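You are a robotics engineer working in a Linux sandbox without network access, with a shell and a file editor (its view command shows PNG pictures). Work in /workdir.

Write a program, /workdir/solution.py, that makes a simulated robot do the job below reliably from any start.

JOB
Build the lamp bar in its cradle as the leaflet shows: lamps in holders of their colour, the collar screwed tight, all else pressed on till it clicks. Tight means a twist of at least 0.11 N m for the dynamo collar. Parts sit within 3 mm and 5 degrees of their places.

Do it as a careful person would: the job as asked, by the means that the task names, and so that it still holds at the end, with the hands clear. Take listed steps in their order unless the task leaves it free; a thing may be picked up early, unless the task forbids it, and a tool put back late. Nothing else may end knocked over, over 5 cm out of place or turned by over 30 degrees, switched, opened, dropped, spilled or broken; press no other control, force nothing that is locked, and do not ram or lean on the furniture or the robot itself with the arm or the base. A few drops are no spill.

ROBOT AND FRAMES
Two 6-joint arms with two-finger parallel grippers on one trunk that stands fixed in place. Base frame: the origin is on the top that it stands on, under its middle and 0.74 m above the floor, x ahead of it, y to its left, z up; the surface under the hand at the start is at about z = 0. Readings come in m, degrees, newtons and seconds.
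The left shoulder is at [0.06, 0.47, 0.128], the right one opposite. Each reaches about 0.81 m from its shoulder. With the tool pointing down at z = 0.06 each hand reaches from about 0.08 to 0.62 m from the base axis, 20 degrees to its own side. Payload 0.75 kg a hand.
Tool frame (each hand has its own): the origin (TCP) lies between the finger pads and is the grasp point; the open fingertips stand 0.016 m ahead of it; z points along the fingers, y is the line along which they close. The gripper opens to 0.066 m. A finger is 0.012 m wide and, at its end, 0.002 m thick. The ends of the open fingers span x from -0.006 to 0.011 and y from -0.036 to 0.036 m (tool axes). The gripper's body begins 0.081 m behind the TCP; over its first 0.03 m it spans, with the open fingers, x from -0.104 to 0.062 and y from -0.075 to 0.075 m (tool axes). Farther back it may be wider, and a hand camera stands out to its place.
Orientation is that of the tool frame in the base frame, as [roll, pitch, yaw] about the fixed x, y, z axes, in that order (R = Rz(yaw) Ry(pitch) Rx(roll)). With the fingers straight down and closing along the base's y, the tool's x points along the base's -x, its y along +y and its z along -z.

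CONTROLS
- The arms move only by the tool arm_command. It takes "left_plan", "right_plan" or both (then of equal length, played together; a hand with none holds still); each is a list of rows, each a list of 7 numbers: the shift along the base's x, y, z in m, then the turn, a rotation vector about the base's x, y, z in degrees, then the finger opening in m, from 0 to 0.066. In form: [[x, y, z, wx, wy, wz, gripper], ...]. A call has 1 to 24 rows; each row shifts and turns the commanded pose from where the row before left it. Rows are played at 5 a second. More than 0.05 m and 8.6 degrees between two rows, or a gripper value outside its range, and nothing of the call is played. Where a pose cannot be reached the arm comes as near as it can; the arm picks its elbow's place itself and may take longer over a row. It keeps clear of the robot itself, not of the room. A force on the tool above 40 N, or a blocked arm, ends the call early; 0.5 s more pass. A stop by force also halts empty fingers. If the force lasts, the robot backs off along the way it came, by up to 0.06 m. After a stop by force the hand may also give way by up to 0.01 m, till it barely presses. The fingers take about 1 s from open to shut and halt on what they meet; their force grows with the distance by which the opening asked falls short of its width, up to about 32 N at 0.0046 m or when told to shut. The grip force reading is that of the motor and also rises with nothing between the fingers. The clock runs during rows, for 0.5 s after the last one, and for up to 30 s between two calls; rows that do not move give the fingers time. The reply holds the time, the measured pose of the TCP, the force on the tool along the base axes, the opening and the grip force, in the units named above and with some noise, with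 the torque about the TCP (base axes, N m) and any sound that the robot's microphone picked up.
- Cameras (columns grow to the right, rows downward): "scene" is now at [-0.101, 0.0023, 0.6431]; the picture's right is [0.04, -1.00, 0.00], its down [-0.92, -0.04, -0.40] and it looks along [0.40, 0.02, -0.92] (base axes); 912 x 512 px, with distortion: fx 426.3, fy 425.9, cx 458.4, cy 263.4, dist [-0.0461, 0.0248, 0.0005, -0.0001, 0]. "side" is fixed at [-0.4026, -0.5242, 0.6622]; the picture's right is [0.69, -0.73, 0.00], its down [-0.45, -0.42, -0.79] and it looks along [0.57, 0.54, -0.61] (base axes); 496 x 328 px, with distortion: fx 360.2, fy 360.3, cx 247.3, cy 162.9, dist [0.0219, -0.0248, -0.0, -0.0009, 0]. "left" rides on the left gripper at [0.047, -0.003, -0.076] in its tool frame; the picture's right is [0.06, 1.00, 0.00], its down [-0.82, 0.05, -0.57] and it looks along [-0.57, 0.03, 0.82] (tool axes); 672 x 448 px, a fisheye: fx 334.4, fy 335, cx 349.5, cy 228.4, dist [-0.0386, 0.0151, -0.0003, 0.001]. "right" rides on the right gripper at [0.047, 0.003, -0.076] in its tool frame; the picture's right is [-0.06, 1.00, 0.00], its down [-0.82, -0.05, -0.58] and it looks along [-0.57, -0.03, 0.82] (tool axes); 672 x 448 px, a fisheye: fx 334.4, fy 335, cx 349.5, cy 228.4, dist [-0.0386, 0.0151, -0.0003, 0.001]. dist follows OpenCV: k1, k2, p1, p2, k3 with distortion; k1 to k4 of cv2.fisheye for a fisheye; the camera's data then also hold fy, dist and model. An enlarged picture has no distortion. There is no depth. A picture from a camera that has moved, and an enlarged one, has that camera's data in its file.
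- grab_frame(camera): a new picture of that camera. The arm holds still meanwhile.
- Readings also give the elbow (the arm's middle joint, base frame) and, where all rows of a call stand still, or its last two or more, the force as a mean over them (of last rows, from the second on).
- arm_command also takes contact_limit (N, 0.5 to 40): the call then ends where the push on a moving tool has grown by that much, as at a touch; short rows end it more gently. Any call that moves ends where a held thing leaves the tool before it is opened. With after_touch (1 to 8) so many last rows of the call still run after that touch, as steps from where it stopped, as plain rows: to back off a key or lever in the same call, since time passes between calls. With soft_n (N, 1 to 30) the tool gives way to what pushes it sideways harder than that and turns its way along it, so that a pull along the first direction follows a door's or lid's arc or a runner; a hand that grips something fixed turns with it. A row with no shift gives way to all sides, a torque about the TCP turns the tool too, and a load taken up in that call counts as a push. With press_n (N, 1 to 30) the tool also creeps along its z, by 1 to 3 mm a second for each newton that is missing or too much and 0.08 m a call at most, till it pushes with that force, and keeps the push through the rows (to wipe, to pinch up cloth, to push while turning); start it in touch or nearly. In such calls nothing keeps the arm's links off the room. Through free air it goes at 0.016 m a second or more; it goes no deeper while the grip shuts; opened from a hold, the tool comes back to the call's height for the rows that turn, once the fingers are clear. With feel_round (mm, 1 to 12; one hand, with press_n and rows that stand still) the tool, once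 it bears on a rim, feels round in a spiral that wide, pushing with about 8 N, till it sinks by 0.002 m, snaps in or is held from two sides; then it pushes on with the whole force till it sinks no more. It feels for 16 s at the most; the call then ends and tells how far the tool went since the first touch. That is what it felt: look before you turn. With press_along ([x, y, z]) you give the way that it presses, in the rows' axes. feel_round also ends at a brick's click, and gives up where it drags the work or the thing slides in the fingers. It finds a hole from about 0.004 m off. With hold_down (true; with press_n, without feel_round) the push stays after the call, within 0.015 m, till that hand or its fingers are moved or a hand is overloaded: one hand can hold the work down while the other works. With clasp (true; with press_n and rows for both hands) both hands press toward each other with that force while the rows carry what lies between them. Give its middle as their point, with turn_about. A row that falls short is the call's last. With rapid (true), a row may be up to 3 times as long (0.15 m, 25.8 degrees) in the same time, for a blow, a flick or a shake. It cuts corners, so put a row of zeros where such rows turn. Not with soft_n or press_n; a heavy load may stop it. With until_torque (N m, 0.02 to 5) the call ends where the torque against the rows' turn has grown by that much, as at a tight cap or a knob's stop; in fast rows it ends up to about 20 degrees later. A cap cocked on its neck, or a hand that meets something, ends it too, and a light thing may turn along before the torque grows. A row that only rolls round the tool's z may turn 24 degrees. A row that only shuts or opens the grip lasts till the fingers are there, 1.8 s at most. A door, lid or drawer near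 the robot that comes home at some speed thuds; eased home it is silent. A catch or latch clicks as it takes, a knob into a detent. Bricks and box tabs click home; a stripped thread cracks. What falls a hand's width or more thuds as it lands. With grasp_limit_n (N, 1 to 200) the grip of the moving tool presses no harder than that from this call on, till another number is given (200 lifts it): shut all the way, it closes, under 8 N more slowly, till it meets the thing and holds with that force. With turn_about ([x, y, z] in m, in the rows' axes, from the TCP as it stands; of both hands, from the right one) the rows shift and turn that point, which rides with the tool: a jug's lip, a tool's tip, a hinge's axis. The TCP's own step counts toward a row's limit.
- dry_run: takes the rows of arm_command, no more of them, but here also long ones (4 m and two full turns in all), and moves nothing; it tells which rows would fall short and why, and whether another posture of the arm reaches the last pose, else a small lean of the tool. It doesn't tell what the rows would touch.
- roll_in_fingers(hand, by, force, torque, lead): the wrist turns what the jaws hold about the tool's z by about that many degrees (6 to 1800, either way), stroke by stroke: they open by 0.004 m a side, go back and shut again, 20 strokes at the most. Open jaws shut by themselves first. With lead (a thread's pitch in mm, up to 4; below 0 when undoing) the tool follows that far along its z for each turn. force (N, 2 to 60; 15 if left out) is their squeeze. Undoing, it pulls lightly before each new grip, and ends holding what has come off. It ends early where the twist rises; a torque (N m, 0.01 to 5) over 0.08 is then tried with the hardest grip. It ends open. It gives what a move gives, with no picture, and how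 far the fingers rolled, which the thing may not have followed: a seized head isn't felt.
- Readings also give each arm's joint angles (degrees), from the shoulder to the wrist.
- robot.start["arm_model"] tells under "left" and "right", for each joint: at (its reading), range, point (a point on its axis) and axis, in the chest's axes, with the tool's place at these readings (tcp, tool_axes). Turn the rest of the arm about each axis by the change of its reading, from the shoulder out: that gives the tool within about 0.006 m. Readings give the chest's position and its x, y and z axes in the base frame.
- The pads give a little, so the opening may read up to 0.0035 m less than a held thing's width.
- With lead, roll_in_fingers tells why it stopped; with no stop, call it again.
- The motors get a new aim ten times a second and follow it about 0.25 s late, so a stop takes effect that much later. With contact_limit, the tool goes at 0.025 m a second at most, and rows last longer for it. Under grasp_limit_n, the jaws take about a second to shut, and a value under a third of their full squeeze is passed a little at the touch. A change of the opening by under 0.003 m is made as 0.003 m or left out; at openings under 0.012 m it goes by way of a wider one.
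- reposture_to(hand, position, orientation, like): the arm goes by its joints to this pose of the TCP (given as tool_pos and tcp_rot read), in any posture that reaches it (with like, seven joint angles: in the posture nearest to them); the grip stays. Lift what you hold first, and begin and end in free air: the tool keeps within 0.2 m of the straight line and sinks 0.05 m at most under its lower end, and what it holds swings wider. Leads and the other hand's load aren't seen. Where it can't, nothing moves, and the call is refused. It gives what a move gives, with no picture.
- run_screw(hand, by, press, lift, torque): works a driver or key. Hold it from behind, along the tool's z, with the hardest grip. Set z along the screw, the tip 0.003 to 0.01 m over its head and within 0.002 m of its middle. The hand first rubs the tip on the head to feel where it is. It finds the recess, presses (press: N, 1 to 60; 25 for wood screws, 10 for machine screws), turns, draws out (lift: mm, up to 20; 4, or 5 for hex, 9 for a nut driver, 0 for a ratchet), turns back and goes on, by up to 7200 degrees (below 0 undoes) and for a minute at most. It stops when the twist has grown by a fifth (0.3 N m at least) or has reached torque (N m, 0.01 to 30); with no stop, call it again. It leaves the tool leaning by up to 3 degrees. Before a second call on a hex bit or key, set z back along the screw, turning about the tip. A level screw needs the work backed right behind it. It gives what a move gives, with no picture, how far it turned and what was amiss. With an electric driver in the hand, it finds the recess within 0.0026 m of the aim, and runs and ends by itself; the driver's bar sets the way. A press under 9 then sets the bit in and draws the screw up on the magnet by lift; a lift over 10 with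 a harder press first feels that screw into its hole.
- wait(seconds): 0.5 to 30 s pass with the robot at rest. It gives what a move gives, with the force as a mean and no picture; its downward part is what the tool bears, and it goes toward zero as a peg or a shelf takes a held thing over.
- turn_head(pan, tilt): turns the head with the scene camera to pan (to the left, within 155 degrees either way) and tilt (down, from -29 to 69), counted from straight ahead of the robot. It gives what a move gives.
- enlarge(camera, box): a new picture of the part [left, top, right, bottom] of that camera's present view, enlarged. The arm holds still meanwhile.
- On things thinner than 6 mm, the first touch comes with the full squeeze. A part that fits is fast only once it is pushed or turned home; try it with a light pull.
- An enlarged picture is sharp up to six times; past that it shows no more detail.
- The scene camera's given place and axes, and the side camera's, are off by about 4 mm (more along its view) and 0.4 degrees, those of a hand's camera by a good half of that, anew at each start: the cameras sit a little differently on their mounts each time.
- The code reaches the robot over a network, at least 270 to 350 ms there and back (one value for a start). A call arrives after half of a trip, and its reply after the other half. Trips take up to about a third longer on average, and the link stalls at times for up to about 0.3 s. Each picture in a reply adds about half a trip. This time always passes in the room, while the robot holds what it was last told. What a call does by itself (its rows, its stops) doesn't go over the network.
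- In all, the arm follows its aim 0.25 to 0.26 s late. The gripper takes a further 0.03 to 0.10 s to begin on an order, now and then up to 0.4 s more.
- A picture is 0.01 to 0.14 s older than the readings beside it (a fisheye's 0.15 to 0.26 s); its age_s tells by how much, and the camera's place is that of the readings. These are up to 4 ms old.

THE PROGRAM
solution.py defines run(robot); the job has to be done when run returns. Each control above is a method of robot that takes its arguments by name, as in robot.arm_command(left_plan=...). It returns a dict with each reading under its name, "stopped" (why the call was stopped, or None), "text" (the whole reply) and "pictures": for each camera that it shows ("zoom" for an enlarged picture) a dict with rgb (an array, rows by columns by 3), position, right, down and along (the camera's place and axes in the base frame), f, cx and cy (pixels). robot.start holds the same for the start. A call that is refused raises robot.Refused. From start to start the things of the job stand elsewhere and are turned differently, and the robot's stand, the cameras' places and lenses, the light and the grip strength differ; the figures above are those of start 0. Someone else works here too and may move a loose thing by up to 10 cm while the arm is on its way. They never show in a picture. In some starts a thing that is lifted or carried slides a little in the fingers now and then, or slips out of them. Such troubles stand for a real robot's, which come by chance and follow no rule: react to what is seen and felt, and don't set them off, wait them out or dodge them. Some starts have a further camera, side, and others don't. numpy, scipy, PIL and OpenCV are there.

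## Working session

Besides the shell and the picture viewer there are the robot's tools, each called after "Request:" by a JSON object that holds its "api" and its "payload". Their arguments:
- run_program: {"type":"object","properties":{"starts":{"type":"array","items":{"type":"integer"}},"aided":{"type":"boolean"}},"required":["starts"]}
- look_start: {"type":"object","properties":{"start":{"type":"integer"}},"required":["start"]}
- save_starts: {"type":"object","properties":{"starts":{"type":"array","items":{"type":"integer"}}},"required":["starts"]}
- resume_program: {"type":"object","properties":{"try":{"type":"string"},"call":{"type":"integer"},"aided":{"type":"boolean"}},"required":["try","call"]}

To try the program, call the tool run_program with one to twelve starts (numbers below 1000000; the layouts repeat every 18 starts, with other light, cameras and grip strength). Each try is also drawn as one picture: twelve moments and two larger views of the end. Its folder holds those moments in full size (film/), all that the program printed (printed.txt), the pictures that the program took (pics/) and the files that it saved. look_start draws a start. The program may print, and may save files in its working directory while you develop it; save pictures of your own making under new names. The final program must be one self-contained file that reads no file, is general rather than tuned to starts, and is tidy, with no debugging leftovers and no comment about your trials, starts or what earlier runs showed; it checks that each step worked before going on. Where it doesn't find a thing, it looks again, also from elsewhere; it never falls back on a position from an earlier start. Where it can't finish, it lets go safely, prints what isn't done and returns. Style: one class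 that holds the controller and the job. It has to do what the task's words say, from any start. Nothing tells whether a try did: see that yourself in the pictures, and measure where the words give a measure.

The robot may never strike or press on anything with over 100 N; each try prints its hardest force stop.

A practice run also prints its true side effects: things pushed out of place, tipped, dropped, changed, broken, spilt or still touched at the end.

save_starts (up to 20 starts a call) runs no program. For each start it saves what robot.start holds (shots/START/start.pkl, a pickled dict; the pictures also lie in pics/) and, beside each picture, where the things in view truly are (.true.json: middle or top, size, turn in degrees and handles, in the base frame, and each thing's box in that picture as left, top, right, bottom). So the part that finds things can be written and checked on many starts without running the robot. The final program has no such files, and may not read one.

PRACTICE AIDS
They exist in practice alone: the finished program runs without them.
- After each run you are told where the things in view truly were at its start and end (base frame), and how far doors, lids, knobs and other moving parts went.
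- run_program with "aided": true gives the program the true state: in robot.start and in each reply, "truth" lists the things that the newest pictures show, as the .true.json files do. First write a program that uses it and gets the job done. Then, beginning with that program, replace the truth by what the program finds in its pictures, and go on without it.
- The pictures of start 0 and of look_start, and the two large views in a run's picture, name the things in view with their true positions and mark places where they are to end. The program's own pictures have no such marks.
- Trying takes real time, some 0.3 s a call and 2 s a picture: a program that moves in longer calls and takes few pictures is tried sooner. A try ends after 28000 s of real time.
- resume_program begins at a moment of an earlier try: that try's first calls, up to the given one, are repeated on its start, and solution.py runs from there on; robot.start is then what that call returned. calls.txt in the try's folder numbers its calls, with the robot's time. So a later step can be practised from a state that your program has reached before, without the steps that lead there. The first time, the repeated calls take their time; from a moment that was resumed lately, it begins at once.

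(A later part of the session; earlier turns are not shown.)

```bash
cd /workdir; ls dev; wc -l dev/p*.py
```

```text
__pycache__
ba.py
bars.pkl
base.py
build.sh
cal0.pkl
core.py
exp.py
fake.py
kfit.py
lay0.pkl
lay1.pkl
lay10.pkl
lay11.pkl
lay12.pkl
lay13.pkl
lay14.pkl
lay15.pkl
lay16.pkl
lay17.pkl
lay2.pkl
lay3.pkl
lay4.pkl
lay5.pkl
lay6.pkl
lay7.pkl
lay8.pkl
lay9.pkl
logs.py
p1_geo.py
p2_shapes.py
p3_vision.py
p4_control.py
p5_seeing.py
p6_plan.py
p7_job.py
plot.py
t1.py
t10.py
t11.py
t12.py
t13.py
t2.py
t3.py
t4.py
t5.py
t6.py
t7.py
t8.py
t9.py
  209 dev/p1_geo.py
  185 dev/p2_shapes.py
  258 dev/p3_vision.py
  231 dev/p4_control.py
  341 dev/p5_seeing.py
  174 dev/p6_plan.py
  370 dev/p7_job.py
   11 dev/plot.py
 1779 total
```

```bash
cd /workdir/dev; cat p1_geo.py p2_shapes.py
```

```text
"""Builds the lamp bar in its cradle, step by step as the leaflet shows.

The cameras and both arms are first calibrated on the cradle and the racks. Parts are found by
colour and located by fitting their outlines. A lying part is picked with the hand leaning one
way and set upright by leaning the other way; where that cannot be done from where it lies, it
is first laid down somewhere better. Lengths are in metres and angles in radians, except in the
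tables of shapes, which are in millimetres.
"""
from contextlib import suppress
from dataclasses import dataclass
from functools import lru_cache
from itertools import product, takewhile
from types import SimpleNamespace

import cv2
import numpy as np
from scipy.optimize import least_squares
from scipy.spatial import ConvexHull
from scipy.spatial.transform import Rotation

MM, DEG = 1e-3, np.pi / 180
EX, EY, EZ = np.eye(3)

# ---------------------------------------------------------------- geometry


def frame(position=(0, 0, 0), turn=(0, 0, 0)):
    """Poses (4 x 4) from positions and rotation vectors; both may be arrays of them."""
    position, turn = np.broadcast_arrays(np.asarray(position, float), np.asarray(turn, float))
    pose = np.zeros(position.shape[:-1] + (4, 4))
    pose[..., :3, :3] = Rotation.from_rotvec(np.array(turn.reshape(-1, 3))).as_matrix().reshape(turn.shape + (3,))
    pose[..., :3, 3] = position
    pose[..., 3, 3] = 1
    return pose


def turned(axis, angle):
    return frame(turn=np.multiply.outer(angle, axis))


def nudge(steps):
    """Poses from six numbers each: a shift and a rotation vector."""
    return frame(steps[..., :3], steps[..., 3:6])


def shifted(pose, shift):
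    return frame(shift) @ pose


def inverse(pose):
    return np.linalg.inv(pose)


def carry(pose, points):
    """Points (n x 3) moved by one pose or by each of an array of poses."""
    return points @ np.swapaxes(pose[..., :3, :3], -1, -2) + pose[..., None, :3, 3]


def difference(start, end):
    """The shift and the rotation vector, in base axes, that lead from one pose to another."""
    turn = Rotation.from_matrix(end[..., :3, :3] @ np.swapaxes(start[..., :3, :3], -1, -2))
    return np.concatenate([end[..., :3, 3] - start[..., :3, 3], turn.as_rotvec()], -1)


def moved(pose, steps):
    """The pose shifted and turned about its own origin, in base axes."""
    return frame(pose[:3, 3] + steps[..., :3], steps[..., 3:6]) @ frame(-pose[:3, 3]) @ pose


def aligned(pose, other):
    """The pose brought to the other's origin and axis with no turn about that axis."""
    return moved(pose, np.append(other[:3, 3] - pose[:3, 3], np.cross(pose[:3, 2], other[:3, 2])))


def norm(vectors):
    return np.linalg.norm(vectors, axis=-1)


def unit(vectors):
    return vectors / (norm(vectors)[..., None] + 1e-12)


def dot(a, b):
    return (a * b).sum(-1)


def circle(count):
    angles = np.arange(count) * 2 * np.pi / count
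    return np.stack([np.cos(angles), np.sin(angles), 0 * angles], -1)


def ramp(value, low, high):
    return np.clip((value - low) / (high - low), 0, 1)


def leaning(position, heading, lean, roll):
    """A tool pose with the hand leaning toward a heading; at no roll its camera is on that side."""
    return frame(position) @ turned(EZ, heading) @ turned(EY, lean) @ turned(EX, np.pi) @ turned(EZ, roll)


def above(tool, height):
    """Tool poses raised as steeply as can be with neither finger moving toward what lies between them."""
    closing = tool[..., :3, 1]
    return shifted(tool, height * unit(EZ - closing * closing[..., 2:]))


def bearing(vector):
    return np.arctan2(vector[..., 1], vector[..., 0])


# ---------------------------------------------------------------- the arms

SIDE = {"left": -1, "right": 1}
SHOULDER = {"left": np.array([0.06, 0.47, 0.128]), "right": np.array([0.06, -0.47, 0.128])}
UPPER_ARM, UPPER_BEND, FOREARM, HAND_LENGTH = 0.3059, np.arctan(0.2), 0.3, 0.2
JOINT_RANGE = np.array([[-175, 175], [-104, 70], [2, 178], [-175, 175], [-105, 126], [-175, 175]]) * DEG
FLANGE = turned(EY, 90 * DEG)
STIFFNESS = np.array([80, 265, 227, 52, 87, 30.0])
FULLY_OPEN, FINGERTIP = 0.066, 0.016


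def arm_links(hand, joints):
    """Elbow, wrist and tool pose for joint angles (... x 6)."""
    side, q = SIDE[hand], np.moveaxis(joints, -1, 0)
    waist = shifted(turned(EZ, side * q[0]), SHOULDER[hand])
    elbow = waist @ turned(EY, q[1] + UPPER_BEND) @ frame(UPPER_ARM * EZ)
    wrist = elbow @ turned(EY, q[2] - UPPER_BEND - np.pi / 2) @ frame(FOREARM * EX)
    tool = wrist @ turned(EX, side * q[3]) @ turned(EY, q[4]) @ turned(EX, side * q[5])
    return elbow[..., :3, 3], wrist[..., :3, 3], tool @ FLANGE @ frame(HAND_LENGTH * EZ)


def tool_pose(hand, joints):
    return arm_links(hand, joints)[2]


def solve_arm(hand, tool):
    """Both sets of joint angles (... x 2 x 6) for tool poses; nan where out of reach."""
    side = SIDE[hand]
    wrist = tool[..., :3, 3] - HAND_LENGTH * tool[..., :3, 2] - SHOULDER[hand]
    out, up, span = norm(wrist[..., :2]), wrist[..., 2], norm(wrist)
    cosine = (UPPER_ARM ** 2 + span ** 2 - FOREARM ** 2) / (2 * UPPER_ARM * span)
    waist = np.arctan2(wrist[..., 1], wrist[..., 0])
    upper = np.arctan2(out, up) - np.arccos(np.clip(cosine, -1, 1))
    lower = np.arctan2(out - UPPER_ARM * np.sin(upper), up - UPPER_ARM * np.cos(upper))
    rest = np.swapaxes(turned(EZ, waist) @ turned(EY, lower - np.pi / 2), -1, -2)[..., :3, :3]
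    rest = rest @ tool[..., :3, :3] @ FLANGE[:3, :3].T
    joints = np.stack([np.stack([
        side * waist, upper - UPPER_BEND, lower - upper + UPPER_BEND,
        side * np.arctan2(flip * rest[..., 1, 0], -flip * rest[..., 2, 0]),
        flip * np.arccos(np.clip(rest[..., 0, 0], -1, 1)),
        side * np.arctan2(flip * rest[..., 0, 1], flip * rest[..., 0, 2])], -1) for flip in (1, -1)], -2)
    joints[cosine >= 1] = np.nan
    return joints


def joint_room(joints):
    """How far the nearest joint is from the end of its range (negative: beyond it or out of reach)."""
    room = np.minimum(joints - JOINT_RANGE[:, 0], JOINT_RANGE[:, 1] - joints).min(-1)
    return np.nan_to_num(room, nan=-1.0)


def joint_give(joints):
    """How far each joint sags under the arm's weight, and how far it sticks behind its aim."""
    upper = joints[1] + UPPER_BEND
    out = UPPER_ARM * np.sin(upper) + FOREARM * np.sin(joints[1] + joints[2])
    sag = np.array([0, 0.1 + 2.3 * out, 0.5, 0, 0, 0])
    stick = np.array([0.26, 0.15 + 1.2 * out, 0.52, 0.2, 0.15, 0.25])
    return sag * DEG, stick * DEG


def joint_loads(hand, joints, point, force):
    """The torques with which the joints (... x 6) push a point of the tool with a force."""
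    spots = carry(tool_pose(hand, joints[..., None, :] + 1e-4 * np.vstack([np.zeros(6), np.eye(6)])), point[None])
    return (spots[..., 1:, 0, :] - spots[..., :1, 0, :]) @ force / 1e-4


def hand_pieces(opening):
    """The gripper as convex pieces, each given by two cross sections (z, x from, x to, y from, y to)."""
    gap = opening / MM / 2
    pieces = [[(-81, -23, 23, -75, 75), (-112, -23, 23, -75, 75)],
              [(-112, -30, 30, -30, 30), (-215, -30, 30, -30, 30)],
              [(-68, 42, 56, -9, 9), (-88, 20, 63, -9, 9)],
              [(-95, -95, -50, -27, 27), (-128, -108, -25, -27, 27)],
              [(-128, -108, -25, -27, 27), (-148, -70, -25, -27, 27)]]
    finger = [(16, -5, 6, 0, 2), (-32, -21, 22, 5, 26), (-50, -27, 29, 7, 30), (-81, -23, 23, 9, 30)]
    for side in (1, -1):
        cuts = [(z, x0, x1, side * (gap + y0), side * (gap + y1)) for z, x0, x1, y0, y1 in finger]
        pieces += [list(pair) for pair in zip(cuts, cuts[1:])]
    return np.array(pieces) * MM


def piece_points(piece, spacing):
    """Points on the skin of one piece of the gripper."""
    points = []
    for share in np.linspace(0, 1, int(abs(piece[1, 0] - piece[0, 0]) / spacing) + 2):
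        z, x0, x1, y0, y1 = piece[0] + share * (piece[1] - piece[0])
        x, y = np.meshgrid(*[np.linspace(a, b, int(abs(b - a) / spacing) + 2) for a, b in ((x0, x1), (y0, y1))])
        skin = np.ones(x.shape, bool)
        skin[1:-1, 1:-1] = share in (0, 1)
        points.append(np.stack([x[skin], y[skin], np.full(skin.sum(), z)], -1))
    return np.vstack(points)


@lru_cache
def hand_points(opening):
    """Points all over the gripper, closer together at the fingertips."""
    return np.vstack([piece_points(piece, 4 * MM if piece[0, 0] > 0 else 12 * MM) for piece in hand_pieces(opening)])


# ---------------------------------------------------------------- shapes


def signed_gap(*beyond):
    """The distance to a solid (negative inside) from how far points lie beyond each pair of its faces."""
    return np.sqrt(sum(np.maximum(b, 0) ** 2 for b in beyond)) + np.minimum(np.max(beyond, 0), 0)


def lathe(colour, profile, x=0, y=0, weight=1.0):
    """A solid of revolution about z; the profile runs as (radius, z) from its bottom to its top."""
    profile, centre = np.array(profile, float) * MM, np.array([x, y, 0]) * MM
    steps = np.diff(profile, axis=0)
    normals = unit(np.stack([steps[:, 1], -steps[:, 0]], -1))
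    ring = circle(int(np.clip(profile[:, 0].max() / (0.35 * MM), 8, 32)))
    skin, sides, rims = [], [], []
    for start, step, normal in zip(profile, steps, normals):
        count = int(norm(step) / (1.5 * MM)) + 1
        for radius, z in start + np.outer((np.arange(count) + 0.5) / count, step):
            sides.append((radius, z, *normal))
            area = np.full((len(ring), 1), radius * norm(step) / count)
            skin.append(np.hstack([centre + radius * ring + z * EZ, normal[0] * ring + normal[1] * EZ, area]))
    for (radius, z), below, above in zip(profile[1:], normals, normals[1:]):
        if below @ above < 0.6:
            rims.append(np.hstack([centre + radius * ring + z * EZ, np.cross(EZ, ring),
                                   below[0] * ring + below[1] * EZ, above[0] * ring + above[1] * EZ]))
    heights = profile[1:-1, 1] + np.arange(len(profile) - 2) * 1e-9

    def gap(points):
        z = points[..., 2]
        out = np.hypot(points[..., 0] - centre[0], points[..., 1] - centre[1]) - np.interp(z, heights, profile[1:-1, 0])
        return signed_gap(out, np.maximum(profile[0, 1] - z, z - profile[-1, 1]))

    return SimpleNamespace(colour=colour, weight=weight, centre=centre, skin=np.vstack(skin), gap=gap,
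                           sides=np.array(sides), rims=np.vstack(rims))


def rod(colour, radius, bottom, top, **more):
    return lathe(colour, [(0, bottom), (radius, bottom), (radius, top), (0, top)], **more)


def dome(colour, radius, bottom, waist, top, **more):
    arc = [(radius * np.cos(a), waist + (top - waist) * np.sin(a)) for a in np.linspace(0, 80 * DEG, 6)]
    return lathe(colour, [(0, bottom), (radius, bottom)] + arc + [(0, top)], **more)


def block(colour, half_x, half_y, bottom, top, x=0, y=0, spacing=1.5, weight=1.0):
    half = np.array([half_x, half_y, (top - bottom) / 2]) * MM
    centre = np.array([x, y, (top + bottom) / 2]) * MM
    counts = (2 * half / (spacing * MM)).astype(int) + 1
    ticks = [np.outer((np.arange(n) + 0.5) / n * 2 - 1, axis) * half for n, axis in zip(counts, np.eye(3))]
    skin, rims = [], []
    for k in range(3):
        first, second = np.eye(3)[k - 1], np.eye(3)[k - 2]
        face = (ticks[k - 1][:, None] + ticks[k - 2]).reshape(-1, 3)
        for a in (1, -1):
            normal = a * np.eye(3)[k]
            skin.append(np.hstack([centre + face + normal * half, np.tile([*normal, MM ** 2], (len(face), 1))]))
            for b in (1, -1):
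                faces = np.tile(np.concatenate([np.eye(3)[k], a * first, b * second]), (counts[k], 1))
                rims.append(np.hstack([centre + ticks[k] + (a * first + b * second) * half, faces]))
    return SimpleNamespace(colour=colour, weight=weight, centre=centre, skin=np.vstack(skin), sides=np.zeros((0, 4)),
                           gap=lambda points: signed_gap(*np.moveaxis(abs(points - centre) - half, -1, 0)),
                           rims=np.vstack(rims))


def blade(heading):
    """One flat blade of the propeller."""
    along = np.linspace(12, 73, 24)
    half = np.interp(along, [8, 22, 42, 68, 75], [2, 7.5, 9, 6.5, 2])
    skin = [(r, s * w, 8, 0, 0, up, w * MM) for r, w in zip(along, half) for s in (-0.6, 0, 0.6) for up in (1, -1)]
    skin += [(r, s * w, 8, 0, s, 0, w * MM / 3) for r, w in zip(along, half + 1) for s in (-1, 1)]
    skin, pose, bounds = np.array(skin), turned(EZ, heading), block("pale", 33, 8, 5, 11, x=42, spacing=99)
    skin = np.hstack([carry(pose, skin[:, :3] * MM), carry(pose, skin[:, 3:6]), skin[:, 6:] * MM])
    return SimpleNamespace(colour="pale", weight=0.5, centre=np.zeros(3), skin=skin, sides=np.zeros((0, 4)),
                           gap=lambda points: bounds.gap(points @ pose[:3, :3]), rims=np.zeros((0, 12)))


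def placed(solid, shift):
    """A copy of a solid, shifted."""
    copy = SimpleNamespace(**vars(solid))
    copy.centre, copy.gap = solid.centre + shift, lambda points: solid.gap(points - shift)
    copy.skin, copy.rims = solid.skin + np.pad(shift, (0, 4)), solid.rims + np.pad(shift, (0, 9))
    return copy


def shape(*solids, creases=True):
    """Solids joined into one thing, with a sample of its skin to compare with the colours in a picture."""
    chance, spots = np.random.default_rng(0), []
    for solid in solids:
        covered = np.any([other.gap(solid.skin[:, :3] + 0.5 * MM * solid.skin[:, 3:6]) < 0
                          for other in solids if other is not solid], 0)
        share = solid.skin[:, 6] * np.where(covered, 1e-6, 1)
        count = int(30 + 130 * min(solid.weight, 1))
        picks = np.searchsorted(np.cumsum(share) / share.sum(), (np.arange(count) + chance.random(count)) / count)
        spots.append(solid.skin[picks, :6])
    skin = np.vstack([np.vstack([solid.skin[:, :3], solid.rims[:, :3]]) for solid in solids])
    hull = skin[ConvexHull(skin).vertices]
    return SimpleNamespace(solids=solids, spots=spots, creases=creases, hull=hull,
                           cloud=np.vstack([hull, np.vstack(spots)[:, :3]]),
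                           middle=np.average(solids[0].skin[:, :3], 0, solids[0].skin[:, 6]),
                           gap=lambda points: np.min([solid.gap(points) for solid in solids], 0))


def outline(thing, eye):
    """Points and directions of the edges that show from an eye, all in the thing's own frame."""
    points, tangents, trust = [], [], []
    for solid in thing.solids:
        spot, along, first, second = np.split(solid.rims, 4, axis=1)
        first, second = dot(first, eye - spot) > 0, dot(second, eye - spot) > 0
        shows = (first != second) | (first & second & thing.creases)
        points.append(spot[shows])
        tangents.append(along[shows])
        trust.append(np.where(first != second, 1, 0.5)[shows])
        radius, z, outward, upward = solid.sides[solid.sides[:, 2] > 0.05].T
        sight = eye - solid.centre
        cosine = (radius - upward * (sight[2] - z) / outward) / norm(sight[:2])
        shows = abs(cosine) < 1
        for side in (1, -1):
            angle = np.arctan2(sight[1], sight[0]) + side * np.arccos(cosine[shows])
            ray = np.stack([np.cos(angle), np.sin(angle), 0 * angle], -1)
            spot = solid.centre + radius[shows, None] * ray + z[shows, None] * EZ
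            points.append(spot)
            tangents.append(unit(np.cross(outward[shows, None] * ray + upward[shows, None] * EZ, eye - spot)))
            trust.append(np.ones(len(spot)))
    points, tangents, trust = np.vstack(points), np.vstack(tangents), np.concatenate(trust)
    way = points[:, None] + unit(eye - points)[:, None] * (np.geomspace(0.6, 60, 20) * MM)[:, None]
    shows = ~(thing.gap(way) < -0.2 * MM).any(1)
    return points[shows], tangents[shows], trust[shows]


BOARD_Z, HOLDER_Z, BOSS_Z = 21, 29, 33
HOLDERS = [(165, "red"), (125, "green"), (85, "yellow"), (-85, "yellow"), (-125, "green"), (-165, "red")]
FITTINGS = [rod(colour, 9, BOARD_Z, HOLDER_Z, y=y, weight=0.15) for y, colour in HOLDERS]
FITTINGS.append(rod("pale", 14.7, BOARD_Z, BOSS_Z, weight=0.15))
BOARD = block("board", 21, 185, 17, BOARD_Z, spacing=12)
FURNITURE = {
    "bar": shape(block("wood", 37, 199, 0, 6, spacing=14), BOARD,
                 block("wood", 32.7, 69.7, 6, 18, spacing=12), *FITTINGS, creases=False),
    "lamp rack": shape(block("wood", 50, 130, 0, 6, spacing=12), block("wood", 14, 126, 6, 18, x=-28, spacing=12),
                       *[rod("dark", 4.05, 17.9, 18, x=-28, y=42 * k - 105) for k in range(6)], creases=False),
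    "plug rack": shape(block("wood", 35, 110, 0, 6, spacing=12), block("wood", 18, 45, 6, 16, y=60, spacing=12),
                       creases=False)}
SOCKETS = shape(*FITTINGS)
LEAFLET, LEAFLET_LEAN = shape(block("pale", 1, 210, 0, 300, spacing=12), creases=False), turned(EY, 30 * DEG)
TABLE = np.array([(0.45, 0.6, 0), (0.45, -0.6, 0), (-0.31, -0.6, 0), (-0.31, 0.6, 0)])
TRUNK = shape(rod("dark", 54, 0, 45), block("dark", 33, 30, 45, 105, spacing=20),
              *[rod("dark", 28, z, z + 50, x=25 - 0.3 * z) for z in range(105, 500, 50)])
ARM_FOOT = shape(rod("dark", 113, 0, 22), rod("dark", 62, 22, 150), block("dark", 60, 55, 0, 80, x=-140, spacing=20))

PARTS = {
    "dynamo": shape(rod("metal", 12, 5, 30), rod("dark", 12, 0, 5, weight=0.25),
                    rod("brass", 4.5, 30, 34, weight=0.1), rod("metal", 2, 34, 62, weight=0.35),
                    *[rod("brass", 1.6, -8.5, 0, y=y, weight=0.1) for y in (6, -6)]),
    "collar": shape(lathe("orange", [(0, 0), (19.3, 0), (19.3, 41), (19, 43), (0, 43)]),
                    rod("dark", 6.2, 43, 43.05, weight=0.2), rod("dark", 14, -0.05, 0, weight=0.2)),
    "blinker": shape(block("blue", 6.8, 8.8, 0, 21.6),
                     *[rod("brass", 1.4, -5, 0, y=y, weight=0.15) for y in (4.5, -4.5)]),
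    "lens": shape(dome("glass", 11.5, 8, 24, 34), rod("white", 12, 0, 8, weight=0.6)),
    "propeller": shape(rod("pale", 9, 0, 16), rod("dark", 2.6, 16, 16.05, weight=0.02),
                       *[blade(heading * DEG) for heading in (60, 180, 300)]),
    "cap": shape(lathe("red", [(0, 0), (9, 0), (8.9, 9), (7.9, 14), (6.3, 18), (3.3, 21.5), (0.8, 23), (0, 23)])),
    **{colour + " lamp": shape(dome(colour, 7, 0, 13, 20), rod("metal", 3.5, -10, 0, weight=0.3))
       for colour in ("red", "green", "yellow")}}
KIT = {kind: 6 if kind == "lens" else 2 if "lamp" in kind else 1 for kind in PARTS}
# How each part may come to rest: its axis' angle from upright and its roll about that axis, in degrees,
# and what is taken off the merit of such a pose for being unlikely.
RESTS = {**dict.fromkeys(PARTS, [(90, 0, 0)]), "lens": [(90, 0, 0), (0, 0, -0.1)], "cap": [(91, 0, 0), (0, 0, -0.1)],
         "blinker": [(90, 0, 0), (90, 90, 0), (180, 0, -0.1)], "propeller": [(0, 0, 0)],
         "collar": [(0, 0, 0), (90, 0, -0.1), (180, 0, -0.1)]}
# Where along its axis each part may be pinched, and how wide it is there.
PINCH = {**dict.fromkeys(PARTS, (0, 13, 14)), "dynamo": (0, 30, 24), "collar": (20, 43, 38), "blinker": (0, 21, 18),
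         "lens": (8, 24, 23), "propeller": (9, 16, 18), "cap": (0, 11, 18)}
# The turns about its axis in which a part fits its place, where not every one does.
FITTING_TURNS = {"dynamo": (0, 180), "blinker": (0, 180), "propeller": (0, 120, 240)}
# The leaflet's steps: each part's place along the bar and the height at which it seats.
STEPS = [[("dynamo", 0, BOSS_Z)], [("collar", 0, 23.5)], [("blinker", -50, 22.5)],
         [(colour + " lamp", y, HOLDER_Z) for y, colour in HOLDERS], [("lens", y, 22) for y, _ in HOLDERS],
         [("propeller", 0, 70)], [("cap", 0, 86)]]
# How far above its seat a part first comes up against something.
ENTRY = {**dict.fromkeys(PARTS, 10), "dynamo": 8.5, "collar": 72, "blinker": 4.5, "lens": 27, "propeller": 25, "cap": 9}
# How far above its seat a part that has found its way in may still resist.
CATCH = {**dict.fromkeys(PARTS, 6.5), "dynamo": 6.5, "collar": 10, "blinker": 3.5, "lens": 4.5, "propeller": 21}
# Offsets at which a seat is tried, along the hand camera's line of sight and across it.
SEARCH = [(0, 0), (2.2, 0), (-2.2, 0), (4.4, 0), (-4.4, 0), (1, 1.8), (-1, -1.8)]
```

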